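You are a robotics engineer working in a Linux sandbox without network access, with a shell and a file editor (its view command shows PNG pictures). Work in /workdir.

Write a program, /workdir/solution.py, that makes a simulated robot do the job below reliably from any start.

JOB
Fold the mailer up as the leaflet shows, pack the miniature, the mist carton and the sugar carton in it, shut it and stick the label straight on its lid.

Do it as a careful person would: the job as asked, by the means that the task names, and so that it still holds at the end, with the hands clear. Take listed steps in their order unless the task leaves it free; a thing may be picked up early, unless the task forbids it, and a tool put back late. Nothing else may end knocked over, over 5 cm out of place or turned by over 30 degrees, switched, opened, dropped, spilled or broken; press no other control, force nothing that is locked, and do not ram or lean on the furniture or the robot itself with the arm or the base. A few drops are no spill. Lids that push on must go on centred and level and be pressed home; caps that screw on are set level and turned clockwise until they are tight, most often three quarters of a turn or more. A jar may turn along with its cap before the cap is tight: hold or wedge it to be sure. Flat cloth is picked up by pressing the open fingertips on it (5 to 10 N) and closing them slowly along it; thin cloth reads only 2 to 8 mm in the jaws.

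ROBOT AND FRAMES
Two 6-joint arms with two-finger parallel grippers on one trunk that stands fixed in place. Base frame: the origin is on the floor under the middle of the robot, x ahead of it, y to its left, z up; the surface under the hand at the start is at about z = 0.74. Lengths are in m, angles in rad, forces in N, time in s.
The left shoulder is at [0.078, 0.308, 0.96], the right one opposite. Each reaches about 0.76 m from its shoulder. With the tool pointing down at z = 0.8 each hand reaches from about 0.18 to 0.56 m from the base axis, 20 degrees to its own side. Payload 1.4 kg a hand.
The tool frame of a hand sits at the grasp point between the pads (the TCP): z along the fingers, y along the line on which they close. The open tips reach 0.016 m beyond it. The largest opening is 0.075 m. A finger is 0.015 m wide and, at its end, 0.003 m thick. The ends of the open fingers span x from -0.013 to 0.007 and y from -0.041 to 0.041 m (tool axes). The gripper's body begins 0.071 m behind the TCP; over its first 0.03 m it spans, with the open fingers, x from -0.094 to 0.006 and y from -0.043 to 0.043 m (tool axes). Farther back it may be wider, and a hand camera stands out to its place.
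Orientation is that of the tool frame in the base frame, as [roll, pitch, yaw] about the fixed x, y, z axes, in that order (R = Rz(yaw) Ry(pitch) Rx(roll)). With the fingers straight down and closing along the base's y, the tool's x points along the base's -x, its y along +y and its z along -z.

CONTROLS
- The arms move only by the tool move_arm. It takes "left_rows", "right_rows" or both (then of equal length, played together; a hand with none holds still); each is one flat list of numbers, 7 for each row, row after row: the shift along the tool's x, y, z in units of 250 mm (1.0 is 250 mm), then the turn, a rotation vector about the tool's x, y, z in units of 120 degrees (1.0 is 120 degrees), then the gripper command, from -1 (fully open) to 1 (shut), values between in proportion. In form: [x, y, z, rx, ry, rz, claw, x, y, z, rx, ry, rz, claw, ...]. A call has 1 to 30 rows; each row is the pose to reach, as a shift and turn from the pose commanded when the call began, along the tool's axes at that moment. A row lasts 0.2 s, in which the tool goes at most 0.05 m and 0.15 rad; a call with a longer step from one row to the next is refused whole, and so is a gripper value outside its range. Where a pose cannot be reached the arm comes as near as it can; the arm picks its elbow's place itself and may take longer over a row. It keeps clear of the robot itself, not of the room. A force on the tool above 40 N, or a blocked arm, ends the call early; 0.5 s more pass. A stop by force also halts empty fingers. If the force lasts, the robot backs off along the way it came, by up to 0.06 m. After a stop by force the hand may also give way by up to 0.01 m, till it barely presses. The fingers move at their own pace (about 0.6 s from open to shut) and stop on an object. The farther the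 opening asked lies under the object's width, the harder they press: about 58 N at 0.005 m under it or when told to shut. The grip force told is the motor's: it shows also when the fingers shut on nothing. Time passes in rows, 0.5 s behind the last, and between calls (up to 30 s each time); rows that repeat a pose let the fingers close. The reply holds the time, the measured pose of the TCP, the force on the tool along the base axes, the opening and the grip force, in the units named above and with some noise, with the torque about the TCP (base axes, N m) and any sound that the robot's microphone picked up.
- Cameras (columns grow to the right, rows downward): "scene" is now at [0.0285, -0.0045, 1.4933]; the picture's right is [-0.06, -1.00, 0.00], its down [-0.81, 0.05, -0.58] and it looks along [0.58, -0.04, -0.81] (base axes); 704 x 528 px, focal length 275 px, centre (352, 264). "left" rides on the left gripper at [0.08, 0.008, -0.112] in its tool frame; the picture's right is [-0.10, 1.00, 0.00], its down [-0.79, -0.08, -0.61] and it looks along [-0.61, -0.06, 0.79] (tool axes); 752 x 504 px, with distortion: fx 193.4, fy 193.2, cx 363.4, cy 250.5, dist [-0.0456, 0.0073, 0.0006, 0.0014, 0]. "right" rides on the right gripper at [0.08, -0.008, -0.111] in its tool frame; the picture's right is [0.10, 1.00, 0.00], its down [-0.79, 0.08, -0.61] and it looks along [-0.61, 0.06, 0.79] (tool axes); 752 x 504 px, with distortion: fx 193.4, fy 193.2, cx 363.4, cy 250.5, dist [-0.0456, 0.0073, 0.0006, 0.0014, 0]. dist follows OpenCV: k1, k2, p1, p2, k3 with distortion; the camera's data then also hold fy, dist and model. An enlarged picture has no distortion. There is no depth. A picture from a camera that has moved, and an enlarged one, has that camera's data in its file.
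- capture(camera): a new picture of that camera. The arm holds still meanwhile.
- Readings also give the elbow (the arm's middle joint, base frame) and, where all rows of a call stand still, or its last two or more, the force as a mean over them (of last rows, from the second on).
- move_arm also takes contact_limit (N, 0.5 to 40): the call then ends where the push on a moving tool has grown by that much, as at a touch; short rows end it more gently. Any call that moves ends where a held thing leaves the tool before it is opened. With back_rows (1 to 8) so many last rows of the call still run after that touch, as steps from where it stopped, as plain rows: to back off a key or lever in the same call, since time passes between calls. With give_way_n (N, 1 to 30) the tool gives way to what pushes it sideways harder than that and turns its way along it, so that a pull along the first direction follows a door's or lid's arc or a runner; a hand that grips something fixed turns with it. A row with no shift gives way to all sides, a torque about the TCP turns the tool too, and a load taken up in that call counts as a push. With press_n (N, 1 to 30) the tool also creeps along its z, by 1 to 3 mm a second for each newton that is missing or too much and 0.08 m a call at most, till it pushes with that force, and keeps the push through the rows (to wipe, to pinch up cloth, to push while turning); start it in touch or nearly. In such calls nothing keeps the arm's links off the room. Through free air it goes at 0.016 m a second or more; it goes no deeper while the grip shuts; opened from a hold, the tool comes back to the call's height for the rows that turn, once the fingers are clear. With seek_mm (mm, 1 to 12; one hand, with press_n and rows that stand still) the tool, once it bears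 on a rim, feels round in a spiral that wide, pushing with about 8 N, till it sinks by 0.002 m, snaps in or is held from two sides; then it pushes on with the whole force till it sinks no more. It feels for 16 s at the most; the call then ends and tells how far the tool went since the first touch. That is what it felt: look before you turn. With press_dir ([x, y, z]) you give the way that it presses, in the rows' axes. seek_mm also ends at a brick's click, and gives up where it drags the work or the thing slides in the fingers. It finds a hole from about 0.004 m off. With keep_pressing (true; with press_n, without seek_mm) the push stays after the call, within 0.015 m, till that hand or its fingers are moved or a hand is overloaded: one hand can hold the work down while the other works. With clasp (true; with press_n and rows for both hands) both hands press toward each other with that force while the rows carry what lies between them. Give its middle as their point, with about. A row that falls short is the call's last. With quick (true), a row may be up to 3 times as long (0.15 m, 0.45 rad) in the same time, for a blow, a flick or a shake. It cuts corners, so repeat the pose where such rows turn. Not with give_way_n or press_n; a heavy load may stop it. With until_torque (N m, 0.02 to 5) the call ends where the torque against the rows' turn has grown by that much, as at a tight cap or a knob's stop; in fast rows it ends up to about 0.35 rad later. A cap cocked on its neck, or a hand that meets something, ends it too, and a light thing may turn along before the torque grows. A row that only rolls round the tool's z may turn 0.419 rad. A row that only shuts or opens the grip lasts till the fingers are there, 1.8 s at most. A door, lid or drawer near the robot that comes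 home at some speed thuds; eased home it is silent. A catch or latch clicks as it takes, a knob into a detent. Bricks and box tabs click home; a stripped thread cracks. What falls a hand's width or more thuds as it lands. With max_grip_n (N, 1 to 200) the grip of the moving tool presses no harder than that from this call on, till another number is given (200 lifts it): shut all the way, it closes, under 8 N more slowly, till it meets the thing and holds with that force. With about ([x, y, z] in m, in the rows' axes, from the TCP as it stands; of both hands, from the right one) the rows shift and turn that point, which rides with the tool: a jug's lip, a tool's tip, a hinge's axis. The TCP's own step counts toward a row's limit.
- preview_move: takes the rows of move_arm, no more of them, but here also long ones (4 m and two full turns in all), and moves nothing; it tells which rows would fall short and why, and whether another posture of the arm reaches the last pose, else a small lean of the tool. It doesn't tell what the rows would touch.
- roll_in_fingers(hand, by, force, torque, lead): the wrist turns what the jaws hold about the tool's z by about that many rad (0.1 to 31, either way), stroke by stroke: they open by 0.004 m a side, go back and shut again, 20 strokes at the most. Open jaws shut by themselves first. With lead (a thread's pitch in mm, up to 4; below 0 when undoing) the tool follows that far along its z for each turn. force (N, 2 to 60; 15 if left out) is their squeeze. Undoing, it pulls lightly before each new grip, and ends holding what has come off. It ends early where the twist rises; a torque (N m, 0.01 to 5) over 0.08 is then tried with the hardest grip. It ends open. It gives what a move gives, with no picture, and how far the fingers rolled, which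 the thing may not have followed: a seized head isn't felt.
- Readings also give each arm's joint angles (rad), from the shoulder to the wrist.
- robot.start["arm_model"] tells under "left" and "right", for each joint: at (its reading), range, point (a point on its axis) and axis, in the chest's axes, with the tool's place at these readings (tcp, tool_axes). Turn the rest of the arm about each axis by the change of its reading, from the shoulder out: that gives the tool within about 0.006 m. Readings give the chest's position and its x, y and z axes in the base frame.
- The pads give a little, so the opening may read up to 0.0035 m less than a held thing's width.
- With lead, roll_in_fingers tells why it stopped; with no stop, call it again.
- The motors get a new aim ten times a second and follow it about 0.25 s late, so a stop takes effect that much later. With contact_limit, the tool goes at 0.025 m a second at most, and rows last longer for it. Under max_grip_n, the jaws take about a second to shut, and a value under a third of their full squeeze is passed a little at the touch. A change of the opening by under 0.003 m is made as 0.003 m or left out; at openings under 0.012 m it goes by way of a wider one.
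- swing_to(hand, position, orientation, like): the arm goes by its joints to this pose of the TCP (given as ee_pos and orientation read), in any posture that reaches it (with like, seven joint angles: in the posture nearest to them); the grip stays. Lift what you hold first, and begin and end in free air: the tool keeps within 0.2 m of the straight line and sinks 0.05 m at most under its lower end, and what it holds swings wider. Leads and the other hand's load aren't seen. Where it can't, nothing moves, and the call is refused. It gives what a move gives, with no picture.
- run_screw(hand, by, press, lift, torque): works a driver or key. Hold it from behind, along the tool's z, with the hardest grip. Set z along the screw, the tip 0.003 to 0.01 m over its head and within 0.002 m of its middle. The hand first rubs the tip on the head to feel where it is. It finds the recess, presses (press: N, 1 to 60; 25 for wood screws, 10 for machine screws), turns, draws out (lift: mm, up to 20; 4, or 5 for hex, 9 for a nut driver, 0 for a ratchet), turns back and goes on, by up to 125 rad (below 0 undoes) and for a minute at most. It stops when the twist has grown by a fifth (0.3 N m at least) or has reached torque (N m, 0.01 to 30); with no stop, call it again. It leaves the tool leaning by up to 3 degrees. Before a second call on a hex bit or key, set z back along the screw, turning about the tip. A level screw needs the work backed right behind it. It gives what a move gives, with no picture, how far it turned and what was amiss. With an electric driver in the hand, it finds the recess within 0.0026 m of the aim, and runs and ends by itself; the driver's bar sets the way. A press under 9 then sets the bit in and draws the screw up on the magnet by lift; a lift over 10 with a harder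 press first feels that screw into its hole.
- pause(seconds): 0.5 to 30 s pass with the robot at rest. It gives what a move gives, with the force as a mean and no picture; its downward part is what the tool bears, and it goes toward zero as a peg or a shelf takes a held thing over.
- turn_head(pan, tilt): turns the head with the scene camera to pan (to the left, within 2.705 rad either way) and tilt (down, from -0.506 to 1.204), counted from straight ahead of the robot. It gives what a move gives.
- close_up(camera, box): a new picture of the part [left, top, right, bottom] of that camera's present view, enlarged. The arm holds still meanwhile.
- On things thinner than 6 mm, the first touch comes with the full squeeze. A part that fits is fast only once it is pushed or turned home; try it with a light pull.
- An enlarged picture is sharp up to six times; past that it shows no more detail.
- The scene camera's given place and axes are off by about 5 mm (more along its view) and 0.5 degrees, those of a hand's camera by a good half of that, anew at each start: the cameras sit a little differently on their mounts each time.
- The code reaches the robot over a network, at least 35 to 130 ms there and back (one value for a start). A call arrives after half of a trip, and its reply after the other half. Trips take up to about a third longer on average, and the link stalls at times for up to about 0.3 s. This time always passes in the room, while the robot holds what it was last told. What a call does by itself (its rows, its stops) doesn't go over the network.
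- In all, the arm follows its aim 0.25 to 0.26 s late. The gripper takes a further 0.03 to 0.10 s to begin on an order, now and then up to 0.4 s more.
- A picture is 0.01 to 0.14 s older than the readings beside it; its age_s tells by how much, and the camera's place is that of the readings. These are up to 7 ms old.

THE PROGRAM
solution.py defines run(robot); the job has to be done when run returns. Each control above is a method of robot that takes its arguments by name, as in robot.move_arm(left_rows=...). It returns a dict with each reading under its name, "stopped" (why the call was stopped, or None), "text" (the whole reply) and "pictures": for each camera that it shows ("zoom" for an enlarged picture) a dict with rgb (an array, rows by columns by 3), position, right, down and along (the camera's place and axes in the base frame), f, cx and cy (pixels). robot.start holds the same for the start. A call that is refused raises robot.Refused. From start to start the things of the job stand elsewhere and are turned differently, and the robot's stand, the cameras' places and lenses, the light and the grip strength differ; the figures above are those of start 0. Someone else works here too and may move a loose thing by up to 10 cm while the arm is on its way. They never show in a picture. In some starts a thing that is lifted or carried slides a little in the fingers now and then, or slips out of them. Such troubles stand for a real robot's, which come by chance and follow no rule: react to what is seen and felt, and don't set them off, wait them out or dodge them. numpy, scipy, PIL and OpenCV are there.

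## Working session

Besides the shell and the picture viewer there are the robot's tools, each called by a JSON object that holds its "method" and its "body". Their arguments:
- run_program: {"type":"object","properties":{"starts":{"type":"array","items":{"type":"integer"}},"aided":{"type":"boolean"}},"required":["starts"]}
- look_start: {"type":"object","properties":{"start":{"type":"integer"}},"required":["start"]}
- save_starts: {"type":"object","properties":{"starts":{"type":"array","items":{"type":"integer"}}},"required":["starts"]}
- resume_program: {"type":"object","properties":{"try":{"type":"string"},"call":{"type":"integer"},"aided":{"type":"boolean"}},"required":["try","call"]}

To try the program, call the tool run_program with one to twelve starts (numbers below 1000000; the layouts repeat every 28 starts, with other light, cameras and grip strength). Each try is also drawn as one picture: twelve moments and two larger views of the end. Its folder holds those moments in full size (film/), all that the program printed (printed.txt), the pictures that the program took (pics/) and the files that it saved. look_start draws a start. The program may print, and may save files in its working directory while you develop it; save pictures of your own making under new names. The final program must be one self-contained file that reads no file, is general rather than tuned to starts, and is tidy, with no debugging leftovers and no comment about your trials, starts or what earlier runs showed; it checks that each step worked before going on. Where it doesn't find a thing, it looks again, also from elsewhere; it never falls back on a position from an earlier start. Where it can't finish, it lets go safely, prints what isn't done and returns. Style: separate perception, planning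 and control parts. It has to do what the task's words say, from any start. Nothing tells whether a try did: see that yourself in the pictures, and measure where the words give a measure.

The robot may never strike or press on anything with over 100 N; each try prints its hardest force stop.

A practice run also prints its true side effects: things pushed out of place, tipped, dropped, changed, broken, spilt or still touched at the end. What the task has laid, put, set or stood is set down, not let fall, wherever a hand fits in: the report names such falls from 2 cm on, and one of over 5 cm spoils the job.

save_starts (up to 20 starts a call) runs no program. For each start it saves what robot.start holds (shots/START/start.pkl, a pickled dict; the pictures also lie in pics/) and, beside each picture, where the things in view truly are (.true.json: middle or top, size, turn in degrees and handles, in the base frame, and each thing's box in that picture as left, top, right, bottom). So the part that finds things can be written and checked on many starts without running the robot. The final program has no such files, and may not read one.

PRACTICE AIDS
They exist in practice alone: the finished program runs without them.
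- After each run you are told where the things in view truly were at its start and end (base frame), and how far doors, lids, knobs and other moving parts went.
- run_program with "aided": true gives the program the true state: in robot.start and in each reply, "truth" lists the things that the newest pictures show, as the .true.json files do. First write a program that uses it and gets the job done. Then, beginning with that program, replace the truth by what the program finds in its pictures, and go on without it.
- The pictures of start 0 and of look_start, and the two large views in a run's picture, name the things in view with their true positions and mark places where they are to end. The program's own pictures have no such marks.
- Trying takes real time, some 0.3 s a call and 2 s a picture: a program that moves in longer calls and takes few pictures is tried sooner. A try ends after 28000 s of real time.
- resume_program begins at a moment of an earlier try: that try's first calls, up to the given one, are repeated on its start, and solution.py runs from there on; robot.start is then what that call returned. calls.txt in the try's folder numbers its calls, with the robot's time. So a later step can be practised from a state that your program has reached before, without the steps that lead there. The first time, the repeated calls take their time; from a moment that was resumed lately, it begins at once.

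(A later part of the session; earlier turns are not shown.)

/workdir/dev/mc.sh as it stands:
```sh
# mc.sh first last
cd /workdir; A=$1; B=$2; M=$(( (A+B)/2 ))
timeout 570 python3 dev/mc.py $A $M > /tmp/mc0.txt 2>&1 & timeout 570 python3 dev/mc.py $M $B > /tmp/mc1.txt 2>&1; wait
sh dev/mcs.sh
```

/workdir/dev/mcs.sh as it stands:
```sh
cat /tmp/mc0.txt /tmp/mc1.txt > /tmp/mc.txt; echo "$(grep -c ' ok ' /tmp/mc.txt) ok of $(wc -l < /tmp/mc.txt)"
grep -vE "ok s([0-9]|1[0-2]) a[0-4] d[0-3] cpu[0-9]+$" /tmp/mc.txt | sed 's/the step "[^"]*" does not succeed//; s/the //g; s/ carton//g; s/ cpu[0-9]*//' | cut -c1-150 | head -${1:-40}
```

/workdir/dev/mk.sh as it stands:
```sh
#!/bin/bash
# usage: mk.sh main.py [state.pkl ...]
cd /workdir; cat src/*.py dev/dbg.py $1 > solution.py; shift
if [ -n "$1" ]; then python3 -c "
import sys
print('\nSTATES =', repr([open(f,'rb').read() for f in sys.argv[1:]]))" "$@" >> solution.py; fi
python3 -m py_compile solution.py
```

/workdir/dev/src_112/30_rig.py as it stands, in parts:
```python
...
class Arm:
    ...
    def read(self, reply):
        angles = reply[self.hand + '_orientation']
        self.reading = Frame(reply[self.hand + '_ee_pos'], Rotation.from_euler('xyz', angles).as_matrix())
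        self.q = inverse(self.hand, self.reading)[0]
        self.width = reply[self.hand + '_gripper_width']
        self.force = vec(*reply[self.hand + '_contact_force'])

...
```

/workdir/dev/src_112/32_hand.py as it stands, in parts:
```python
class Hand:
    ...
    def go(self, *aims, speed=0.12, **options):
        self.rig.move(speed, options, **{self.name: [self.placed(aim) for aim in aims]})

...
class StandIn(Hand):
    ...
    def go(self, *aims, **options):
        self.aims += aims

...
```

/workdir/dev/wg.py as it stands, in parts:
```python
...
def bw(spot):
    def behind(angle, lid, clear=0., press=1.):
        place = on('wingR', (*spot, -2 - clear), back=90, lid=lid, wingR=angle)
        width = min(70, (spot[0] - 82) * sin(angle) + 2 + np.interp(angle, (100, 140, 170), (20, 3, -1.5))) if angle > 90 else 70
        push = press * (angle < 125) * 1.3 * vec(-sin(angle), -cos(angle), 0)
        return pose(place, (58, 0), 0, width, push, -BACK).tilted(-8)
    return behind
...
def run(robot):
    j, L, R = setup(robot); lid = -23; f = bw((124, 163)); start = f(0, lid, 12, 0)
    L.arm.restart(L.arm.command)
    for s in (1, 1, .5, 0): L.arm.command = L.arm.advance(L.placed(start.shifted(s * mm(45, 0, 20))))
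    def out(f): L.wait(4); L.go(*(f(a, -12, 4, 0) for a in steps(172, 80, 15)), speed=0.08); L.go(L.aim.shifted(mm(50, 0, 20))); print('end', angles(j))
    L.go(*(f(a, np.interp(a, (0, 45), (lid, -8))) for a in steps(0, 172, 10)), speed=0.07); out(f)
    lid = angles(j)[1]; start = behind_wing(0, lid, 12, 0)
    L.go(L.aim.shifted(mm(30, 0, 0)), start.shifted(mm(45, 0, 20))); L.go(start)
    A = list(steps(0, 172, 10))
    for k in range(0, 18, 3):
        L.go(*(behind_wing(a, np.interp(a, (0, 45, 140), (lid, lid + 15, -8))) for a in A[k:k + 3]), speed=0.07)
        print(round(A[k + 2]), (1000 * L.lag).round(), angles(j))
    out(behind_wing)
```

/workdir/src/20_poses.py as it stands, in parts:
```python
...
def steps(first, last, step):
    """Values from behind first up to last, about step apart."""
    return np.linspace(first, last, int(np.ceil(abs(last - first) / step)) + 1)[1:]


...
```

{"method": "resume_program", "body": {"try": "117_start554", "call": 852, "aided": true}}

```text
start 554: the program ran to its end; ended at 1031 s after 38 calls; force stops 0; side effects: gs box front is still touched; picture: runs/120_start554/film.png
truly, at the start (base frame, m): mailer middle [0.437, -0.163, 0.741], turned -76.0 degrees; miniature middle [0.339, 0.227, 0.75], turned 163.0 degrees; mailer inside top [0.441, -0.162, 0.743], turned -76.0 degrees; mist carton middle [0.511, 0.036, 0.748], turned 111.0 degrees; sugar carton middle [0.532, 0.173, 0.748], turned 24.0 degrees; label middle [0.307, -0.52, 0.815], turned -123.0 degrees; mailer front wall middle [0.36, -0.182, 0.741], turned to 0.0 degrees (shut 90.0, open 0.0); mailer left front ear middle [0.335, -0.074, 0.741], turned to -0.0 degrees (shut 90.0, open 0.0); mailer right front ear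 middle [0.387, -0.288, 0.741], turned to -0.0 degrees (shut 90.0, open 0.0); mailer left outer wall middle [0.407, -0.039, 0.741], turned to -0.0 degrees (shut 90.0, open 0.0); mailer left wall top middle [0.398, -0.004, 0.741], turned to -0.0 degrees (shut 90.0, open 0.0); mailer right outer wall middle [0.467, -0.286, 0.741], turned to -0.0 degrees (shut 90.0, open 0.0); mailer left inner wall middle [0.39, 0.031, 0.741], turned to -0.0 degrees (shut 90.0, open 0.0); mailer back wall middle [0.515, -0.144, 0.741], turned to -0.0 degrees (shut 90.0, open 0.0); mailer left back ear middle [0.487, -0.037, 0.741], turned to 0.0 degrees (shut 90.0, open 0.0); mailer right wall top middle [0.476, -0.322, 0.741], turned to -0.0 degrees (shut 90.0, open 0.0)
truly, at the end (base frame, m): mailer middle [0.363, -0.009, 0.741], turned -93.0 degrees; miniature middle [0.362, -0.01, 0.753], turned 87.0 degrees; mist carton middle [0.361, -0.01, 0.771], turned 88.0 degrees; sugar carton middle [0.36, -0.006, 0.788], turned 87.0 degrees; mailer right wall top middle [0.359, -0.099, 0.809], turned to 81.7 degrees (shut 90.0, open 0.0); mailer right inner wall middle [0.359, -0.095, 0.777], turned to 97.6 degrees (shut 90.0, open 0.0); mailer front wall middle [0.316, -0.007, 0.775], turned to 90.3 degrees (shut 90.0, open 0.0); mailer right outer wall middle [0.358, -0.102, 0.775], turned to 89.6 degrees (shut 90.0, open 0.0); mailer left lid wing middle [0.399, 0.066, 0.857], turned to 103.2 degrees (shut 90.0, open 0.0); mailer left wall top middle [0.367, 0.081, 0.809], turned to 82.9 degrees (shut 90.0, open 0.0); mailer back wall middle [0.409, -0.011, 0.775], turned to 90.9 degrees (shut 90.0, open 0.0); mailer right lid wing middle [0.413, -0.118, 0.851], turned to 1.1 degrees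 (shut 90.0, open 0.0); mailer lid middle [0.418, -0.012, 0.852], turned to -13.9 degrees (shut 90.0, open 0.0); mailer left outer wall middle [0.367, 0.084, 0.775], turned to 89.6 degrees (shut 90.0, open 0.0); mailer left inner wall middle [0.367, 0.077, 0.777], turned to 96.4 degrees (shut 90.0, open 0.0); mailer tuck flap middle [0.435, -0.012, 0.925], turned to -0.8 degrees (shut 90.0, open 0.0)
truly, parts that move: mailer front wall turns from 90 (shut) to 0 (open) degrees: 0 at the start, 0 to 90.3 on the way, 90.3 at the end; mailer left front ear turns from 90 (shut) to 0 (open) degrees: -0 at the start, -0 to -0 on the way, -0 at the end; mailer right front ear turns from 90 (shut) to 0 (open) degrees: -0 at the start, -0 to -0 on the way, -0 at the end; mailer left outer wall turns from 90 (shut) to 0 (open) degrees: -0 at the start, -0 to 89.6 on the way, 89.6 at the end; mailer left wall top turns from 90 (shut) to 0 (open) degrees: -0 at the start, -0 to 82.9 on the way, 82.9 at the end; mailer right outer wall turns from 90 (shut) to 0 (open) degrees: -0 at the start, -0 to 89.6 on the way, 89.6 at the end; mailer left inner wall turns from 90 (shut) to 0 (open) degrees: -0 at the start, -0 to 96.4 on the way, 96.4 at the end; mailer back wall turns from 90 (shut) to 0 (open) degrees: -0 at the start, -0 to 91 on the way, 90.9 at the end
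```

```bash
cd /workdir && cp dev/sol_117.py solution.py; cat $(ls -d runs/*_start554 | tail -1)/out.txt | head -14; sh dev/mc.sh 2000 2036 | tail -10 | cut -c1-200
```

```text
end [100.9, -14.4]
29 [7. 3. 2.] [100.9, -14.4]
57 [5. 3. 0.] [100.9, -14.4]
86 [ 2.  6. -3.] [100.9, -14.4]
115 [-1.  4. -2.] [116.9, -14.4]
143 [-6. -8. -1.] [137.9, -13.7]
172 [ -7. -14.  -3.] [172.0, -9.8]
end [103.2, -13.9]
31 ok of 31
2008 ok s7 a3 d0 [ear slips in jaws]x1
```

```bash
cd /workdir && python3 - <<'E'
s=open('dev/wg.py').read()
s=s.replace("    L.go(*(f(a, np.interp(a, (0, 45), (lid, -8))) for a in steps(0, 172, 10)), speed=0.07); out(f)","    f = bw((124, 172)); L.go(f(0, lid, 12, 0)); L.go(*(f(a, np.interp(a, (0, 45), (lid, -8))) for a in steps(0, 172, 10)), speed=0.07); out(f)")
open('dev/wg.py','w').write(s)
E
sh dev/mk.sh dev/wg.py
```

```text
(no output)
```

{"method": "resume_program", "body": {"try": "117_start554", "call": 852, "aided": true}}

```text
start 554: the program ran to its end; ended at 1032 s after 40 calls; force stops 0; side effects: gs box front is still touched; picture: runs/121_start554/film.png
truly, at the start (base frame, m): mailer middle [0.437, -0.163, 0.741], turned -76.0 degrees; miniature middle [0.339, 0.227, 0.75], turned 163.0 degrees; mailer inside top [0.441, -0.162, 0.743], turned -76.0 degrees; mist carton middle [0.511, 0.036, 0.748], turned 111.0 degrees; sugar carton middle [0.532, 0.173, 0.748], turned 24.0 degrees; label middle [0.307, -0.52, 0.815], turned -123.0 degrees; mailer front wall middle [0.36, -0.182, 0.741], turned to 0.0 degrees (shut 90.0, open 0.0); mailer left front ear middle [0.335, -0.074, 0.741], turned to -0.0 degrees (shut 90.0, open 0.0); mailer right front ear middle [0.387, -0.288, 0.741], turned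 to -0.0 degrees (shut 90.0, open 0.0); mailer left outer wall middle [0.407, -0.039, 0.741], turned to -0.0 degrees (shut 90.0, open 0.0); mailer left wall top middle [0.398, -0.004, 0.741], turned to -0.0 degrees (shut 90.0, open 0.0); mailer right outer wall middle [0.467, -0.286, 0.741], turned to -0.0 degrees (shut 90.0, open 0.0); mailer left inner wall middle [0.39, 0.031, 0.741], turned to -0.0 degrees (shut 90.0, open 0.0); mailer back wall middle [0.515, -0.144, 0.741], turned to -0.0 degrees (shut 90.0, open 0.0); mailer left back ear middle [0.487, -0.037, 0.741], turned to 0.0 degrees (shut 90.0, open 0.0); mailer right wall top middle [0.476, -0.322, 0.741], turned to -0.0 degrees (shut 90.0, open 0.0)
truly, at the end (base frame, m): mailer middle [0.36, -0.006, 0.741], turned -91.0 degrees; miniature middle [0.359, -0.007, 0.753], turned 89.0 degrees; mist carton middle [0.358, -0.008, 0.771], turned 90.0 degrees; sugar carton middle [0.356, -0.003, 0.788], turned 89.0 degrees; mailer right wall top middle [0.358, -0.096, 0.809], turned to 81.7 degrees (shut 90.0, open 0.0); mailer right inner wall middle [0.359, -0.093, 0.777], turned to 97.6 degrees (shut 90.0, open 0.0); mailer front wall middle [0.313, -0.006, 0.775], turned to 90.1 degrees (shut 90.0, open 0.0); mailer right outer wall middle [0.358, -0.1, 0.775], turned to 89.6 degrees (shut 90.0, open 0.0); mailer left lid wing middle [0.387, 0.071, 0.854], turned to 100.8 degrees (shut 90.0, open 0.0); mailer left wall top middle [0.361, 0.084, 0.809], turned to 82.9 degrees (shut 90.0, open 0.0); mailer back wall middle [0.406, -0.007, 0.775], turned to 89.4 degrees (shut 90.0, open 0.0); mailer right lid wing middle [0.408, -0.113, 0.852], turned to 1.1 degrees (shut 90.0, open 0.0); mailer lid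 middle [0.41, -0.007, 0.853], turned to -3.0 degrees (shut 90.0, open 0.0); mailer left outer wall middle [0.361, 0.087, 0.775], turned to 89.6 degrees (shut 90.0, open 0.0); mailer left inner wall middle [0.361, 0.08, 0.777], turned to 96.4 degrees (shut 90.0, open 0.0); mailer tuck flap middle [0.415, -0.007, 0.928], turned to -1.0 degrees (shut 90.0, open 0.0)
truly, parts that move: mailer front wall turns from 90 (shut) to 0 (open) degrees: 0 at the start, 0 to 90.8 on the way, 90.1 at the end; mailer left front ear turns from 90 (shut) to 0 (open) degrees: -0 at the start, -0 to -0 on the way, -0 at the end; mailer right front ear turns from 90 (shut) to 0 (open) degrees: -0 at the start, -0 to -0 on the way, -0 at the end; mailer left outer wall turns from 90 (shut) to 0 (open) degrees: -0 at the start, -0 to 89.6 on the way, 89.6 at the end; mailer left wall top turns from 90 (shut) to 0 (open) degrees: -0 at the start, -0 to 82.9 on the way, 82.9 at the end; mailer right outer wall turns from 90 (shut) to 0 (open) degrees: -0 at the start, -0 to 89.7 on the way, 89.6 at the end; mailer left inner wall turns from 90 (shut) to 0 (open) degrees: -0 at the start, -0 to 96.4 on the way, 96.4 at the end; mailer back wall turns from 90 (shut) to 0 (open) degrees: -0 at the start, -0 to 91.1 on the way, 89.4 at the end
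```

```bash
cd /workdir && cp dev/sol_117.py solution.py; cat $(ls -d runs/*_start554 | tail -1)/out.txt | head -14
```

```text
end [6.7, 2.2]
29 [-2.  0. -1.] [21.8, 6.9]
57 [-1. -0. -0.] [54.0, 10.7]
86 [2. 1. 0.] [89.7, 3.2]
115 [1. 2. 1.] [120.8, -2.4]
143 [ 4. -2.  2.] [144.4, -3.9]
172 [-0. -5.  1.] [172.0, -6.7]
end [100.8, -3.0]
```

```bash
cd /workdir && python3 dev/final.py && cp solution.py dev/sol_122.py && rm -rf dev/src_122 && cp -r src dev/src_122
```

```text
unused local holds ['width']
unused local follow ['most', 'speed']
unused local lies_flat ['panel']
unused local label_offset ['expected']
2635 lines; longest 149
```

{"method": "run_program", "body": {"starts": [554,549,555,556,557,558,559,560,561,562,563,564]}}

```text
start 554: the program ran to its end; ended at 1389 s after 1123 calls; force stops 0; side effects: none; picture: runs/122_start554/film.png
truly, at the start (base frame, m): mailer middle [0.437, -0.163, 0.741], turned -76.0 degrees; miniature middle [0.339, 0.227, 0.75], turned 163.0 degrees; mailer inside top [0.441, -0.162, 0.743], turned -76.0 degrees; mist carton middle [0.511, 0.036, 0.748], turned 111.0 degrees; sugar carton middle [0.532, 0.173, 0.748], turned 24.0 degrees; label middle [0.307, -0.52, 0.815], turned -123.0 degrees; mailer front wall middle [0.36, -0.182, 0.741], turned to 0.0 degrees (shut 90.0, open 0.0); mailer left front ear middle [0.335, -0.074, 0.741], turned to -0.0 degrees (shut 90.0, open 0.0); mailer right front ear middle [0.387, -0.288, 0.741], turned to -0.0 degrees (shut 90.0, open 0.0); mailer left outer wall middle [0.407, -0.039, 0.741], turned to -0.0 degrees (shut 90.0, open 0.0); mailer left wall top middle [0.398, -0.004, 0.741], turned to -0.0 degrees (shut 90.0, open 0.0); mailer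 right outer wall middle [0.467, -0.286, 0.741], turned to -0.0 degrees (shut 90.0, open 0.0); mailer left inner wall middle [0.39, 0.031, 0.741], turned to -0.0 degrees (shut 90.0, open 0.0); mailer back wall middle [0.515, -0.144, 0.741], turned to -0.0 degrees (shut 90.0, open 0.0); mailer left back ear middle [0.487, -0.037, 0.741], turned to 0.0 degrees (shut 90.0, open 0.0); mailer right wall top middle [0.476, -0.322, 0.741], turned to -0.0 degrees (shut 90.0, open 0.0)
truly, at the end (base frame, m): mailer middle [0.426, -0.057, 0.741], turned -79.0 degrees; sugar carton middle [0.425, -0.052, 0.788], turned 101.0 degrees; label middle [0.425, -0.061, 0.808], turned -79.0 degrees; label feeder middle [0.349, -0.547, 0.777], turned -123.0 degrees
truly, parts that move: mailer front wall turns from 90 (shut) to 0 (open) degrees: 0 at the start, 0 to 146.4 on the way, 89.2 at the end; mailer left front ear turns from 90 (shut) to 0 (open) degrees: -0 at the start, -27.7 to 151.5 on the way, 89.4 at the end; mailer right front ear turns from 90 (shut) to 0 (open) degrees: -0 at the start, -27.5 to 154.7 on the way, 89.4 at the end; mailer left outer wall turns from 90 (shut) to 0 (open) degrees: -0 at the start, -6.2 to 90.4 on the way, 89.6 at the end; mailer left wall top turns from 90 (shut) to 0 (open) degrees: -0 at the start, -0.1 to 97.9 on the way, 94.6 at the end; mailer right outer wall turns from 90 (shut) to 0 (open) degrees: -0 at the start, -0 to 90.3 on the way, 89.6 at the end; mailer left inner wall turns from 90 (shut) to 0 (open) degrees: -0 at the start, -0 to 110.1 on the way, 84.7 at the end; mailer back wall turns from 90 (shut) to 0 (open) degrees: -0 at the start, -0.1 to 91.2 on the way, 91.1 at the end

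start 549: the program ran to its end; ended at 1289 s after 1028 calls; force stops 0; side effects: none; picture: runs/122_start549/film.png
truly, at the start (base frame, m): mailer middle [0.29, -0.065, 0.741], turned -95.0 degrees; miniature middle [0.416, 0.206, 0.75], turned -114.0 degrees; mailer inside top [0.294, -0.065, 0.743], turned -95.0 degrees; mist carton middle [0.286, 0.259, 0.748], turned -9.0 degrees; sugar carton middle [0.22, 0.12, 0.748], turned 94.0 degrees; label middle [0.299, -0.44, 0.815], turned -81.0 degrees; mailer left inner wall middle [0.307, 0.134, 0.741], turned to -0.0 degrees (shut 90.0, open 0.0); mailer back wall middle [0.37, -0.072, 0.741], turned to -0.0 degrees (shut 90.0, open 0.0); mailer right outer wall middle [0.279, -0.191, 0.741], turned to -0.0 degrees (shut 90.0, open 0.0); mailer right back ear middle [0.359, -0.181, 0.741], turned to 0.0 degrees (shut 90.0, open 0.0); mailer left wall top middle [0.304, 0.099, 0.741], turned to -0.0 degrees (shut 90.0, open 0.0); mailer front wall middle [0.211, -0.058, 0.741], turned to 0.0 degrees (shut 90.0, open 0.0); mailer right front ear middle [0.203, -0.168, 0.741], turned to -0.0 degrees (shut 90.0, open 0.0); mailer right wall top middle [0.276, -0.228, 0.741], turned to -0.0 degrees (shut 90.0, open 0.0); mailer left outer wall middle [0.301, 0.062, 0.741], turned to -0.0 degrees (shut 90.0, open 0.0); mailer lid middle [0.448, -0.078, 0.741], turned to -0.0 degrees (shut 90.0, open 0.0)
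truly, at the end (base frame, m): sugar carton middle [0.383, -0.013, 0.788], turned 94.0 degrees; label middle [0.387, -0.021, 0.808], turned -87.0 degrees; label feeder middle [0.348, -0.432, 0.777], turned -81.0 degrees
truly, parts that move: mailer left inner wall turns from 90 (shut) to 0 (open) degrees: -0 at the start, -0 to 110.2 on the way, 96.2 at the end; mailer back wall turns from 90 (shut) to 0 (open) degrees: -0 at the start, -0 to 91.2 on the way, 91.1 at the end; mailer right outer wall turns from 90 (shut) to 0 (open) degrees: -0 at the start, -0 to 90 on the way, 89.6 at the end; mailer right back ear turns from 90 (shut) to 0 (open) degrees: 0 at the start, 0 to 161.1 on the way, 89.4 at the end; mailer left wall top turns from 90 (shut) to 0 (open) degrees: -0 at the start, -0.2 to 97.9 on the way, 83.1 at the end; mailer front wall turns from 90 (shut) to 0 (open) degrees: 0 at the start, 0 to 145.1 on the way, 89.2 at the end; mailer right front ear turns from 90 (shut) to 0 (open) degrees: -0 at the start, -23.8 to 156.1 on the way, 89.4 at the end; mailer right wall top turns from 90 (shut) to 0 (open) degrees: -0 at the start, -0.1 to 98.6 on the way, 81.8 at the end

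start 555: the program ran to its end; ended at 1484 s after 1197 calls; force stops 0; side effects: none; picture: runs/122_start555/film.png
truly, at the start (base frame, m): mailer middle [0.36, -0.046, 0.741], turned -98.0 degrees; miniature middle [0.4, 0.307, 0.75], turned -68.0 degrees; mailer inside top [0.364, -0.046, 0.743], turned -98.0 degrees; mist carton middle [0.364, 0.457, 0.748], turned 11.0 degrees; sugar carton middle [0.491, 0.184, 0.748], turned -62.0 degrees; label middle [0.39, -0.324, 0.815], turned -81.0 degrees; mailer front wall middle [0.281, -0.034, 0.741], turned to 0.0 degrees (shut 90.0, open 0.0); mailer right front ear middle [0.267, -0.143, 0.741], turned to -0.0 degrees (shut 90.0, open 0.0); mailer left front ear middle [0.298, 0.075, 0.741], turned to -0.0 degrees (shut 90.0, open 0.0); mailer right outer wall middle [0.342, -0.171, 0.741], turned to -0.0 degrees (shut 90.0, open 0.0); mailer left inner wall middle [0.389, 0.152, 0.741], turned to -0.0 degrees (shut 90.0, open 0.0); mailer right wall top middle [0.336, -0.208, 0.741], turned to -0.0 degrees (shut 90.0, open 0.0); mailer back wall middle [0.439, -0.057, 0.741], turned to -0.0 degrees (shut 90.0, open 0.0); mailer left outer wall middle [0.378, 0.08, 0.741], turned to -0.0 degrees (shut 90.0, open 0.0); mailer left wall top middle [0.384, 0.116, 0.741], turned to -0.0 degrees (shut 90.0, open 0.0); mailer right back ear middle [0.422, -0.166, 0.741], turned to 0.0 degrees (shut 90.0, open 0.0)
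truly, at the end (base frame, m): sugar carton middle [0.409, 0.007, 0.788], turned -80.0 degrees; label middle [0.412, 0.007, 0.808], turned -80.0 degrees; label feeder middle [0.439, -0.316, 0.777], turned -81.0 degrees
truly, parts that move: mailer front wall turns from 90 (shut) to 0 (open) degrees: 0 at the start, 0 to 149.3 on the way, 89.2 at the end; mailer right front ear turns from 90 (shut) to 0 (open) degrees: -0 at the start, -37.6 to 155.4 on the way, 89.4 at the end; mailer left front ear turns from 90 (shut) to 0 (open) degrees: -0 at the start, -37.6 to 152.1 on the way, 89.4 at the end; mailer right outer wall turns from 90 (shut) to 0 (open) degrees: -0 at the start, -0.1 to 90 on the way, 89.6 at the end; mailer left inner wall turns from 90 (shut) to 0 (open) degrees: -0 at the start, -0 to 105.2 on the way, 84.6 at the end; mailer right wall top turns from 90 (shut) to 0 (open) degrees: -0 at the start, -0.1 to 98.2 on the way, 81.5 at the end; mailer back wall turns from 90 (shut) to 0 (open) degrees: -0 at the start, -0.1 to 91.2 on the way, 91.1 at the end; mailer left outer wall turns from 90 (shut) to 0 (open) degrees: -0 at the start, -6.5 to 90.4 on the way, 89.6 at the end

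start 556: the program ran to its end; ended at 1172 s after 979 calls; force stops 0; side effects: none; picture: runs/122_start556/film.png
truly, at the start (base frame, m): mailer middle [0.397, -0.151, 0.741], turned -113.0 degrees; miniature middle [0.305, 0.299, 0.75], turned 16.0 degrees; mailer inside top [0.401, -0.152, 0.743], turned -113.0 degrees; mist carton middle [0.548, 0.113, 0.748], turned -59.0 degrees; sugar carton middle [0.451, 0.133, 0.748], turned -117.0 degrees; label middle [0.435, -0.46, 0.815], turned -57.0 degrees; mailer right front ear middle [0.282, -0.222, 0.741], turned to -0.0 degrees (shut 90.0, open 0.0); mailer right outer wall middle [0.348, -0.268, 0.741], turned to -0.0 degrees (shut 90.0, open 0.0); mailer right wall top middle [0.334, -0.302, 0.741], turned to -0.0 degrees (shut 90.0, open 0.0); mailer right inner wall middle [0.32, -0.335, 0.741], turned to -0.0 degrees (shut 90.0, open 0.0); mailer front wall middle [0.324, -0.12, 0.741], turned to 0.0 degrees (shut 90.0, open 0.0); mailer right back ear middle [0.427, -0.282, 0.741], turned to 0.0 degrees (shut 90.0, open 0.0); mailer left front ear middle [0.367, -0.019, 0.741], turned to -0.0 degrees (shut 90.0, open 0.0); mailer back wall middle [0.471, -0.181, 0.741], turned to -0.0 degrees (shut 90.0, open 0.0); mailer left inner wall middle [0.474, 0.034, 0.741], turned to -0.0 degrees (shut 90.0, open 0.0); mailer left wall top middle [0.46, 0.001, 0.741], turned to -0.0 degrees (shut 90.0, open 0.0)
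truly, at the end (base frame, m): sugar carton middle [0.39, -0.001, 0.788], turned -82.0 degrees; label middle [0.398, -0.003, 0.808], turned -82.0 degrees; label feeder middle [0.477, -0.433, 0.777], turned -57.0 degrees
truly, parts that move: mailer right front ear turns from 90 (shut) to 0 (open) degrees: -0 at the start, -16.8 to 156.4 on the way, 89.4 at the end; mailer right outer wall turns from 90 (shut) to 0 (open) degrees: -0 at the start, -0.1 to 90.3 on the way, 89.6 at the end; mailer right wall top turns from 90 (shut) to 0 (open) degrees: -0 at the start, -0.1 to 99.3 on the way, 82.5 at the end; mailer right inner wall turns from 90 (shut) to 0 (open) degrees: -0 at the start, -0 to 110.3 on the way, 96.8 at the end; mailer front wall turns from 90 (shut) to 0 (open) degrees: 0 at the start, 0 to 142.5 on the way, 89.2 at the end; mailer right back ear turns from 90 (shut) to 0 (open) degrees: 0 at the start, 0 to 166.6 on the way, 89.4 at the end; mailer left front ear turns from 90 (shut) to 0 (open) degrees: -0 at the start, -17.7 to 151.2 on the way, 89.5 at the end; mailer back wall turns from 90 (shut) to 0 (open) degrees: -0 at the start, -0 to 91.2 on the way, 91.1 at the end

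start 557: the program ran to its end; ended at 1363 s after 1144 calls; force stops 0; side effects: none; picture: runs/122_start557/film.png
truly, at the start (base frame, m): mailer middle [0.448, 0.048, 0.741], turned -37.0 degrees; miniature middle [0.331, 0.373, 0.75], turned 97.0 degrees; mailer inside top [0.45, 0.051, 0.743], turned -37.0 degrees; mist carton middle [0.606, 0.375, 0.748], turned 53.0 degrees; sugar carton middle [0.515, 0.405, 0.748], turned 73.0 degrees; label middle [0.345, -0.246, 0.815], turned -105.0 degrees; mailer left inner wall middle [0.288, 0.168, 0.741], turned to -0.0 degrees (shut 90.0, open 0.0); mailer left wall top middle [0.317, 0.147, 0.741], turned to -0.0 degrees (shut 90.0, open 0.0); mailer left back ear middle [0.407, 0.177, 0.741], turned to 0.0 degrees (shut 90.0, open 0.0); mailer left outer wall middle [0.346, 0.124, 0.741], turned to -0.0 degrees (shut 90.0, open 0.0); mailer left front ear middle [0.312, 0.052, 0.741], turned to -0.0 degrees (shut 90.0, open 0.0); mailer left lid wing middle [0.457, 0.238, 0.741], turned to 0.0 degrees (shut 90.0, open 0.0); mailer front wall middle [0.4, -0.016, 0.741], turned to -0.0 degrees (shut 90.0, open 0.0); mailer back wall middle [0.496, 0.112, 0.741], turned to -0.0 degrees (shut 90.0, open 0.0); mailer lid middle [0.543, 0.175, 0.741], turned to -0.0 degrees (shut 90.0, open 0.0); mailer right front ear middle [0.489, -0.081, 0.741], turned to -0.0 degrees (shut 90.0, open 0.0)
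truly, at the end (base frame, m): sugar carton middle [0.396, 0.02, 0.788], turned 100.0 degrees; label middle [0.397, 0.015, 0.808], turned -81.0 degrees; label feeder middle [0.393, -0.259, 0.777], turned -105.0 degrees
truly, parts that move: mailer left inner wall turns from 90 (shut) to 0 (open) degrees: -0 at the start, -0 to 110.2 on the way, 84.7 at the end; mailer left wall top turns from 90 (shut) to 0 (open) degrees: -0 at the start, -0.2 to 97.9 on the way, 94.7 at the end; mailer left back ear turns from 90 (shut) to 0 (open) degrees: 0 at the start, 0 to 159.3 on the way, 89.4 at the end; mailer left outer wall turns from 90 (shut) to 0 (open) degrees: -0 at the start, -1.6 to 90.4 on the way, 89.6 at the end; mailer left front ear turns from 90 (shut) to 0 (open) degrees: -0 at the start, -27.9 to 154.2 on the way, 89.4 at the end; mailer left lid wing turns from 90 (shut) to 0 (open) degrees: 0 at the start, 0 to 172 on the way, 100.4 at the end; mailer front wall turns from 90 (shut) to 0 (open) degrees: -0 at the start, -0 to 146.8 on the way, 89.2 at the end; mailer back wall turns from 90 (shut) to 0 (open) degrees: -0 at the start, -0.1 to 91.2 on the way, 91.1 at the end

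start 558: the program ran to its end; ended at 1258 s after 965 calls; force stops 0; side effects: none; picture: runs/122_start558/film.png
truly, at the start (base frame, m): mailer middle [0.449, 0.1, 0.741], turned -110.0 degrees; miniature middle [0.361, 0.442, 0.75], turned 50.0 degrees; mailer inside top [0.453, 0.099, 0.743], turned -110.0 degrees; mist carton middle [0.5, 0.425, 0.748], turned -10.0 degrees; sugar carton middle [0.602, 0.246, 0.748], turned -165.0 degrees; label middle [0.449, -0.3, 0.815], turned -56.0 degrees; mailer right front ear middle [0.337, 0.024, 0.741], turned to -0.0 degrees (shut 90.0, open 0.0); mailer right inner wall middle [0.379, -0.087, 0.741], turned to -0.0 degrees (shut 90.0, open 0.0); mailer right wall top middle [0.392, -0.054, 0.741], turned to -0.0 degrees (shut 90.0, open 0.0); mailer right outer wall middle [0.404, -0.019, 0.741], turned to -0.0 degrees (shut 90.0, open 0.0); mailer front wall middle [0.374, 0.128, 0.741], turned to 0.0 degrees (shut 90.0, open 0.0); mailer right back ear middle [0.484, -0.031, 0.741], turned to 0.0 degrees (shut 90.0, open 0.0); mailer left front ear middle [0.414, 0.231, 0.741], turned to -0.0 degrees (shut 90.0, open 0.0); mailer left inner wall middle [0.519, 0.287, 0.741], turned to -0.0 degrees (shut 90.0, open 0.0); mailer left wall top middle [0.506, 0.254, 0.741], turned to -0.0 degrees (shut 90.0, open 0.0); mailer left outer wall middle [0.493, 0.219, 0.741], turned to -0.0 degrees (shut 90.0, open 0.0)
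truly, at the end (base frame, m): sugar carton middle [0.397, 0.033, 0.788], turned 101.0 degrees; label middle [0.401, 0.02, 0.808], turned -80.0 degrees; label feeder middle [0.491, -0.272, 0.777], turned -56.0 degrees
truly, parts that move: mailer right front ear turns from 90 (shut) to 0 (open) degrees: -0 at the start, -27.9 to 154.6 on the way, 89.4 at the end; mailer right inner wall turns from 90 (shut) to 0 (open) degrees: -0 at the start, -0 to 110.2 on the way, 97.6 at the end; mailer right wall top turns from 90 (shut) to 0 (open) degrees: -0 at the start, -0.1 to 99.2 on the way, 81.7 at the end; mailer right outer wall turns from 90 (shut) to 0 (open) degrees: -0 at the start, -0 to 90.3 on the way, 89.6 at the end; mailer front wall turns from 90 (shut) to 0 (open) degrees: 0 at the start, 0 to 147.1 on the way, 89.2 at the end; mailer right back ear turns from 90 (shut) to 0 (open) degrees: 0 at the start, 0 to 165.7 on the way, 89.4 at the end; mailer left front ear turns from 90 (shut) to 0 (open) degrees: -0 at the start, -28 to 156.7 on the way, 89.7 at the end; mailer left inner wall turns from 90 (shut) to 0 (open) degrees: -0 at the start, -0 to 110.3 on the way, 96.5 at the end

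start 559: the program ran to its end; ended at 1296 s after 1021 calls; force stops 0; side effects: none; picture: runs/122_start559/film.png
truly, at the start (base frame, m): mailer middle [0.427, -0.114, 0.741], turned -104.0 degrees; miniature middle [0.327, 0.269, 0.75], turned -128.0 degrees; mailer inside top [0.431, -0.115, 0.743], turned -104.0 degrees; mist carton middle [0.432, 0.29, 0.748], turned -85.0 degrees; sugar carton middle [0.517, 0.219, 0.748], turned -116.0 degrees; label middle [0.526, -0.419, 0.815], turned -114.0 degrees; mailer right front ear middle [0.324, -0.202, 0.741], turned to -0.0 degrees (shut 90.0, open 0.0); mailer right outer wall middle [0.396, -0.237, 0.741], turned to -0.0 degrees (shut 90.0, open 0.0); mailer front wall middle [0.349, -0.095, 0.741], turned to 0.0 degrees (shut 90.0, open 0.0); mailer right wall top middle [0.387, -0.273, 0.741], turned to -0.0 degrees (shut 90.0, open 0.0); mailer right inner wall middle [0.378, -0.308, 0.741], turned to -0.0 degrees (shut 90.0, open 0.0); mailer left front ear middle [0.377, 0.012, 0.741], turned to -0.0 degrees (shut 90.0, open 0.0); mailer right back ear middle [0.476, -0.24, 0.741], turned to 0.0 degrees (shut 90.0, open 0.0); mailer back wall middle [0.504, -0.134, 0.741], turned to -0.0 degrees (shut 90.0, open 0.0); mailer left inner wall middle [0.475, 0.08, 0.741], turned to -0.0 degrees (shut 90.0, open 0.0); mailer left wall top middle [0.466, 0.045, 0.741], turned to -0.0 degrees (shut 90.0, open 0.0)
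truly, at the end (base frame, m): sugar carton middle [0.393, -0.019, 0.788], turned -91.0 degrees; label middle [0.392, -0.023, 0.808], turned -90.0 degrees; label feeder middle [0.571, -0.439, 0.777], turned -114.0 degrees
truly, parts that move: mailer right front ear turns from 90 (shut) to 0 (open) degrees: -0 at the start, -27.9 to 154.8 on the way, 89.4 at the end; mailer right outer wall turns from 90 (shut) to 0 (open) degrees: -0 at the start, -0 to 90.3 on the way, 89.6 at the end; mailer front wall turns from 90 (shut) to 0 (open) degrees: 0 at the start, 0 to 147.1 on the way, 89.2 at the end; mailer right wall top turns from 90 (shut) to 0 (open) degrees: -0 at the start, -0.1 to 99.2 on the way, 82.4 at the end; mailer right inner wall turns from 90 (shut) to 0 (open) degrees: -0 at the start, -0 to 108.4 on the way, 96.9 at the end; mailer left front ear turns from 90 (shut) to 0 (open) degrees: -0 at the start, -27.9 to 152.2 on the way, 89.4 at the end; mailer right back ear turns from 90 (shut) to 0 (open) degrees: 0 at the start, 0 to 162.7 on the way, 89.4 at the end; mailer back wall turns from 90 (shut) to 0 (open) degrees: -0 at the start, -0.1 to 91.2 on the way, 91.1 at the end

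start 560: the program ran to its end; ended at 1209 s after 1022 calls; force stops 0; side effects: none; picture: runs/122_start560/film.png
truly, at the start (base frame, m): mailer middle [0.472, -0.188, 0.741], turned -115.0 degrees; miniature middle [0.372, 0.128, 0.75], turned 23.0 degrees; mailer inside top [0.476, -0.19, 0.743], turned -115.0 degrees; mist carton middle [0.47, 0.213, 0.748], turned -78.0 degrees; sugar carton middle [0.559, 0.101, 0.748], turned -76.0 degrees; label middle [0.55, -0.471, 0.815], turned -84.0 degrees; mailer right front ear middle [0.354, -0.254, 0.741], turned to -0.0 degrees (shut 90.0, open 0.0); mailer front wall middle [0.4, -0.154, 0.741], turned to 0.0 degrees (shut 90.0, open 0.0); mailer right outer wall middle [0.418, -0.303, 0.741], turned to -0.0 degrees (shut 90.0, open 0.0); mailer right wall top middle [0.402, -0.336, 0.741], turned to -0.0 degrees (shut 90.0, open 0.0); mailer right inner wall middle [0.387, -0.368, 0.741], turned to -0.0 degrees (shut 90.0, open 0.0); mailer right back ear middle [0.496, -0.321, 0.741], turned to 0.0 degrees (shut 90.0, open 0.0); mailer left front ear middle [0.448, -0.055, 0.741], turned to -0.0 degrees (shut 90.0, open 0.0); mailer back wall middle [0.544, -0.222, 0.741], turned to -0.0 degrees (shut 90.0, open 0.0); mailer left outer wall middle [0.526, -0.073, 0.741], turned to -0.0 degrees (shut 90.0, open 0.0); mailer right lid wing middle [0.569, -0.351, 0.741], turned to 0.0 degrees (shut 90.0, open 0.0)
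truly, at the end (base frame, m): mist carton middle [0.396, -0.013, 0.771], turned -85.0 degrees; sugar carton middle [0.395, -0.01, 0.788], turned -85.0 degrees; label middle [0.401, -0.017, 0.808], turned -85.0 degrees; label feeder middle [0.6, -0.466, 0.777], turned -84.0 degrees
truly, parts that move: mailer right front ear turns from 90 (shut) to 0 (open) degrees: -0 at the start, -27.9 to 154.4 on the way, 89.4 at the end; mailer front wall turns from 90 (shut) to 0 (open) degrees: 0 at the start, 0 to 146.9 on the way, 89.2 at the end; mailer right outer wall turns from 90 (shut) to 0 (open) degrees: -0 at the start, -0 to 90.3 on the way, 89.6 at the end; mailer right wall top turns from 90 (shut) to 0 (open) degrees: -0 at the start, -0.1 to 99.2 on the way, 82.3 at the end; mailer right inner wall turns from 90 (shut) to 0 (open) degrees: -0 at the start, -0 to 110.2 on the way, 97.1 at the end; mailer right back ear turns from 90 (shut) to 0 (open) degrees: 0 at the start, 0 to 164.3 on the way, 89.4 at the end; mailer left front ear turns from 90 (shut) to 0 (open) degrees: -0 at the start, -27.9 to 153.5 on the way, 89.4 at the end; mailer back wall turns from 90 (shut) to 0 (open) degrees: -0 at the start, -0 to 91.2 on the way, 91.1 at the end

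start 561: the program ran to its end; ended at 1178 s after 981 calls; force stops 0; side effects: none; picture: runs/122_start561/film.png
truly, at the start (base frame, m): mailer middle [0.46, 0.029, 0.741], turned -130.0 degrees; miniature middle [0.349, 0.379, 0.75], turned 31.0 degrees; mailer inside top [0.463, 0.027, 0.743], turned -130.0 degrees; mist carton middle [0.401, 0.246, 0.748], turned -131.0 degrees; sugar carton middle [0.541, 0.383, 0.748], turned 162.0 degrees; label middle [0.324, -0.42, 0.815], turned -65.0 degrees; mailer right inner wall middle [0.332, -0.125, 0.741], turned to -0.0 degrees (shut 90.0, open 0.0); mailer right wall top middle [0.355, -0.097, 0.741], turned to -0.0 degrees (shut 90.0, open 0.0); mailer right outer wall middle [0.379, -0.069, 0.741], turned to -0.0 degrees (shut 90.0, open 0.0); mailer right front ear middle [0.329, -0.006, 0.741], turned to -0.0 degrees (shut 90.0, open 0.0); mailer right back ear middle [0.45, -0.106, 0.741], turned to 0.0 degrees (shut 90.0, open 0.0); mailer left front ear middle [0.469, 0.164, 0.741], turned to -0.0 degrees (shut 90.0, open 0.0); mailer front wall middle [0.398, 0.08, 0.741], turned to -0.0 degrees (shut 90.0, open 0.0); mailer right lid wing middle [0.513, -0.153, 0.741], turned to 0.0 degrees (shut 90.0, open 0.0); mailer back wall middle [0.521, -0.022, 0.741], turned to -0.0 degrees (shut 90.0, open 0.0); mailer lid middle [0.582, -0.072, 0.741], turned to -0.0 degrees (shut 90.0, open 0.0)
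truly, at the end (base frame, m): mailer middle [0.397, -0.005, 0.741], turned -87.0 degrees; mailer inside top [0.401, -0.004, 0.743], turned -87.0 degrees; sugar carton middle [0.395, 0.003, 0.788], turned 93.0 degrees; label middle [0.399, -0.014, 0.808], turned -89.0 degrees; label feeder middle [0.369, -0.399, 0.777], turned -65.0 degrees
truly, parts that move: mailer right inner wall turns from 90 (shut) to 0 (open) degrees: -0 at the start, -0 to 110.4 on the way, 97.8 at the end; mailer right wall top turns from 90 (shut) to 0 (open) degrees: -0 at the start, -0.1 to 98.9 on the way, 81.5 at the end; mailer right outer wall turns from 90 (shut) to 0 (open) degrees: -0 at the start, -0 to 90.1 on the way, 89.6 at the end; mailer right front ear turns from 90 (shut) to 0 (open) degrees: -0 at the start, -27.9 to 153.9 on the way, 89.4 at the end; mailer right back ear turns from 90 (shut) to 0 (open) degrees: 0 at the start, 0 to 162.9 on the way, 89.4 at the end; mailer left front ear turns from 90 (shut) to 0 (open) degrees: -0 at the start, -27.9 to 153.4 on the way, 89.4 at the end; mailer front wall turns from 90 (shut) to 0 (open) degrees: -0 at the start, -0 to 146.8 on the way, 89.2 at the end; mailer right lid wing turns from 90 (shut) to 0 (open) degrees: 0 at the start, 0 to 172 on the way, 100.1 at the end

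start 562: the program ran to its end; ended at 1270 s after 1032 calls; force stops 0; side effects: none; picture: runs/122_start562/film.png
truly, at the start (base frame, m): mailer middle [0.399, -0.023, 0.741], turned -119.0 degrees; miniature middle [0.423, 0.415, 0.75], turned -161.0 degrees; mailer inside top [0.402, -0.025, 0.743], turned -119.0 degrees; mist carton middle [0.423, 0.266, 0.748], turned -130.0 degrees; sugar carton middle [0.566, 0.301, 0.748], turned -48.0 degrees; label middle [0.473, -0.344, 0.815], turned -83.0 degrees; mailer left front ear middle [0.385, 0.111, 0.741], turned to -0.0 degrees (shut 90.0, open 0.0); mailer left wall top middle [0.479, 0.12, 0.741], turned to -0.0 degrees (shut 90.0, open 0.0); mailer left inner wall middle [0.497, 0.151, 0.741], turned to -0.0 degrees (shut 90.0, open 0.0); mailer left outer wall middle [0.461, 0.087, 0.741], turned to -0.0 degrees (shut 90.0, open 0.0); mailer front wall middle [0.329, 0.016, 0.741], turned to 0.0 degrees (shut 90.0, open 0.0); mailer left back ear middle [0.521, 0.034, 0.741], turned to 0.0 degrees (shut 90.0, open 0.0); label feeder middle [0.523, -0.339, 0.777], turned -83.0 degrees; mailer right inner wall middle [0.3, -0.197, 0.741], turned to -0.0 degrees (shut 90.0, open 0.0); mailer right wall top middle [0.318, -0.166, 0.741], turned to -0.0 degrees (shut 90.0, open 0.0); mailer right front ear middle [0.276, -0.081, 0.741], turned to -0.0 degrees (shut 90.0, open 0.0)
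truly, at the end (base frame, m): sugar carton middle [0.408, -0.026, 0.788], turned -91.0 degrees; label middle [0.409, -0.032, 0.808], turned -88.0 degrees; label feeder middle [0.523, -0.339, 0.777], turned -83.0 degrees
truly, parts that move: mailer left front ear turns from 90 (shut) to 0 (open) degrees: -0 at the start, -29.5 to 152.9 on the way, 89.6 at the end; mailer left wall top turns from 90 (shut) to 0 (open) degrees: -0 at the start, -0.1 to 98.6 on the way, 82.6 at the end; mailer left inner wall turns from 90 (shut) to 0 (open) degrees: -0 at the start, -0 to 109.7 on the way, 96.8 at the end; mailer left outer wall turns from 90 (shut) to 0 (open) degrees: -0 at the start, -5.1 to 90.4 on the way, 89.6 at the end; mailer front wall turns from 90 (shut) to 0 (open) degrees: 0 at the start, 0 to 147.5 on the way, 89.2 at the end; mailer left back ear turns from 90 (shut) to 0 (open) degrees: 0 at the start, 0 to 165 on the way, 90 at the end; mailer right inner wall turns from 90 (shut) to 0 (open) degrees: -0 at the start, -0 to 98.8 on the way, 96.8 at the end; mailer right wall top turns from 90 (shut) to 0 (open) degrees: -0 at the start, -0.1 to 98.1 on the way, 82.5 at the end

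start 563: the program ran to its end; ended at 1189 s after 1001 calls; force stops 0; side effects: none; picture: runs/122_start563/film.png
truly, at the start (base frame, m): mailer middle [0.383, -0.1, 0.741], turned -86.0 degrees; miniature middle [0.369, 0.195, 0.75], turned 48.0 degrees; mailer inside top [0.387, -0.1, 0.743], turned -86.0 degrees; mist carton middle [0.461, 0.336, 0.748], turned 161.0 degrees; sugar carton middle [0.491, 0.13, 0.748], turned -75.0 degrees; label middle [0.389, -0.462, 0.815], turned -103.0 degrees; mailer left inner wall middle [0.368, 0.099, 0.741], turned to -0.0 degrees (shut 90.0, open 0.0); mailer left wall top middle [0.37, 0.063, 0.741], turned to -0.0 degrees (shut 90.0, open 0.0); mailer left outer wall middle [0.373, 0.027, 0.741], turned to -0.0 degrees (shut 90.0, open 0.0); mailer left front ear middle [0.296, 0.004, 0.741], turned to -0.0 degrees (shut 90.0, open 0.0); label feeder middle [0.438, -0.474, 0.777], turned -103.0 degrees; mailer left back ear middle [0.453, 0.016, 0.741], turned to 0.0 degrees (shut 90.0, open 0.0); mailer front wall middle [0.303, -0.106, 0.741], turned to 0.0 degrees (shut 90.0, open 0.0); mailer right inner wall middle [0.398, -0.299, 0.741], turned to -0.0 degrees (shut 90.0, open 0.0); mailer left lid wing middle [0.532, 0.018, 0.741], turned to 0.0 degrees (shut 90.0, open 0.0); mailer right wall top middle [0.395, -0.263, 0.741], turned to -0.0 degrees (shut 90.0, open 0.0)
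truly, at the end (base frame, m): sugar carton middle [0.399, -0.021, 0.788], turned -88.0 degrees; label middle [0.399, -0.03, 0.808], turned -88.0 degrees; label feeder middle [0.438, -0.474, 0.777], turned -103.0 degrees
truly, parts that move: mailer left inner wall turns from 90 (shut) to 0 (open) degrees: -0 at the start, -0 to 110.2 on the way, 84.6 at the end; mailer left wall top turns from 90 (shut) to 0 (open) degrees: -0 at the start, -0.1 to 98.6 on the way, 94.7 at the end; mailer left outer wall turns from 90 (shut) to 0 (open) degrees: -0 at the start, -6.6 to 90.4 on the way, 89.6 at the end; mailer left front ear turns from 90 (shut) to 0 (open) degrees: -0 at the start, -33.8 to 155.3 on the way, 89.4 at the end; mailer left back ear turns from 90 (shut) to 0 (open) degrees: 0 at the start, 0 to 165.1 on the way, 89.4 at the end; mailer front wall turns from 90 (shut) to 0 (open) degrees: 0 at the start, 0 to 148.5 on the way, 89.2 at the end; mailer right inner wall turns from 90 (shut) to 0 (open) degrees: -0 at the start, -0 to 110.3 on the way, 97.8 at the end; mailer left lid wing turns from 90 (shut) to 0 (open) degrees: 0 at the start, -4.2 to 172 on the way, 100.5 at the end

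start 564: the program ran to its end; ended at 1166 s after 969 calls; force stops 0; side effects: none; picture: runs/122_start564/film.png
truly, at the start (base frame, m): mailer middle [0.42, -0.05, 0.741], turned -95.0 degrees; miniature middle [0.465, 0.323, 0.75], turned -29.0 degrees; mailer inside top [0.424, -0.051, 0.743], turned -95.0 degrees; mist carton middle [0.565, 0.154, 0.748], turned 82.0 degrees; sugar carton middle [0.587, 0.311, 0.748], turned 28.0 degrees; label middle [0.551, -0.352, 0.815], turned -90.0 degrees; mailer right front ear middle [0.332, -0.153, 0.741], turned to -0.0 degrees (shut 90.0, open 0.0); mailer front wall middle [0.341, -0.043, 0.741], turned to -0.0 degrees (shut 90.0, open 0.0); mailer right outer wall middle [0.409, -0.177, 0.741], turned to -0.0 degrees (shut 90.0, open 0.0); mailer right wall top middle [0.406, -0.213, 0.741], turned to -0.0 degrees (shut 90.0, open 0.0); mailer right inner wall middle [0.402, -0.249, 0.741], turned to -0.0 degrees (shut 90.0, open 0.0); mailer right back ear middle [0.489, -0.167, 0.741], turned to 0.0 degrees (shut 90.0, open 0.0); mailer back wall middle [0.5, -0.058, 0.741], turned to -0.0 degrees (shut 90.0, open 0.0); mailer left front ear middle [0.352, 0.067, 0.741], turned to -0.0 degrees (shut 90.0, open 0.0); mailer left outer wall middle [0.432, 0.076, 0.741], turned to -0.0 degrees (shut 90.0, open 0.0); mailer right lid wing middle [0.568, -0.17, 0.741], turned to 0.0 degrees (shut 90.0, open 0.0)
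truly, at the end (base frame, m): sugar carton middle [0.405, -0.009, 0.788], turned -84.0 degrees; label middle [0.408, -0.015, 0.808], turned -85.0 degrees; label feeder middle [0.601, -0.352, 0.777], turned -90.0 degrees
truly, parts that move: mailer right front ear turns from 90 (shut) to 0 (open) degrees: -0 at the start, -27.9 to 155.7 on the way, 89.4 at the end; mailer front wall turns from 90 (shut) to 0 (open) degrees: -0 at the start, -0 to 146.9 on the way, 89.2 at the end; mailer right outer wall turns from 90 (shut) to 0 (open) degrees: -0 at the start, -0 to 89.7 on the way, 89.6 at the end; mailer right wall top turns from 90 (shut) to 0 (open) degrees: -0 at the start, -0.1 to 98 on the way, 82.2 at the end; mailer right inner wall turns from 90 (shut) to 0 (open) degrees: -0 at the start, -0 to 103.9 on the way, 97.1 at the end; mailer right back ear turns from 90 (shut) to 0 (open) degrees: 0 at the start, 0 to 156.3 on the way, 89.4 at the end; mailer back wall turns from 90 (shut) to 0 (open) degrees: -0 at the start, -0 to 91.2 on the way, 91.1 at the end; mailer left front ear turns from 90 (shut) to 0 (open) degrees: -0 at the start, -27.9 to 150.2 on the way, 89.4 at the end
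```

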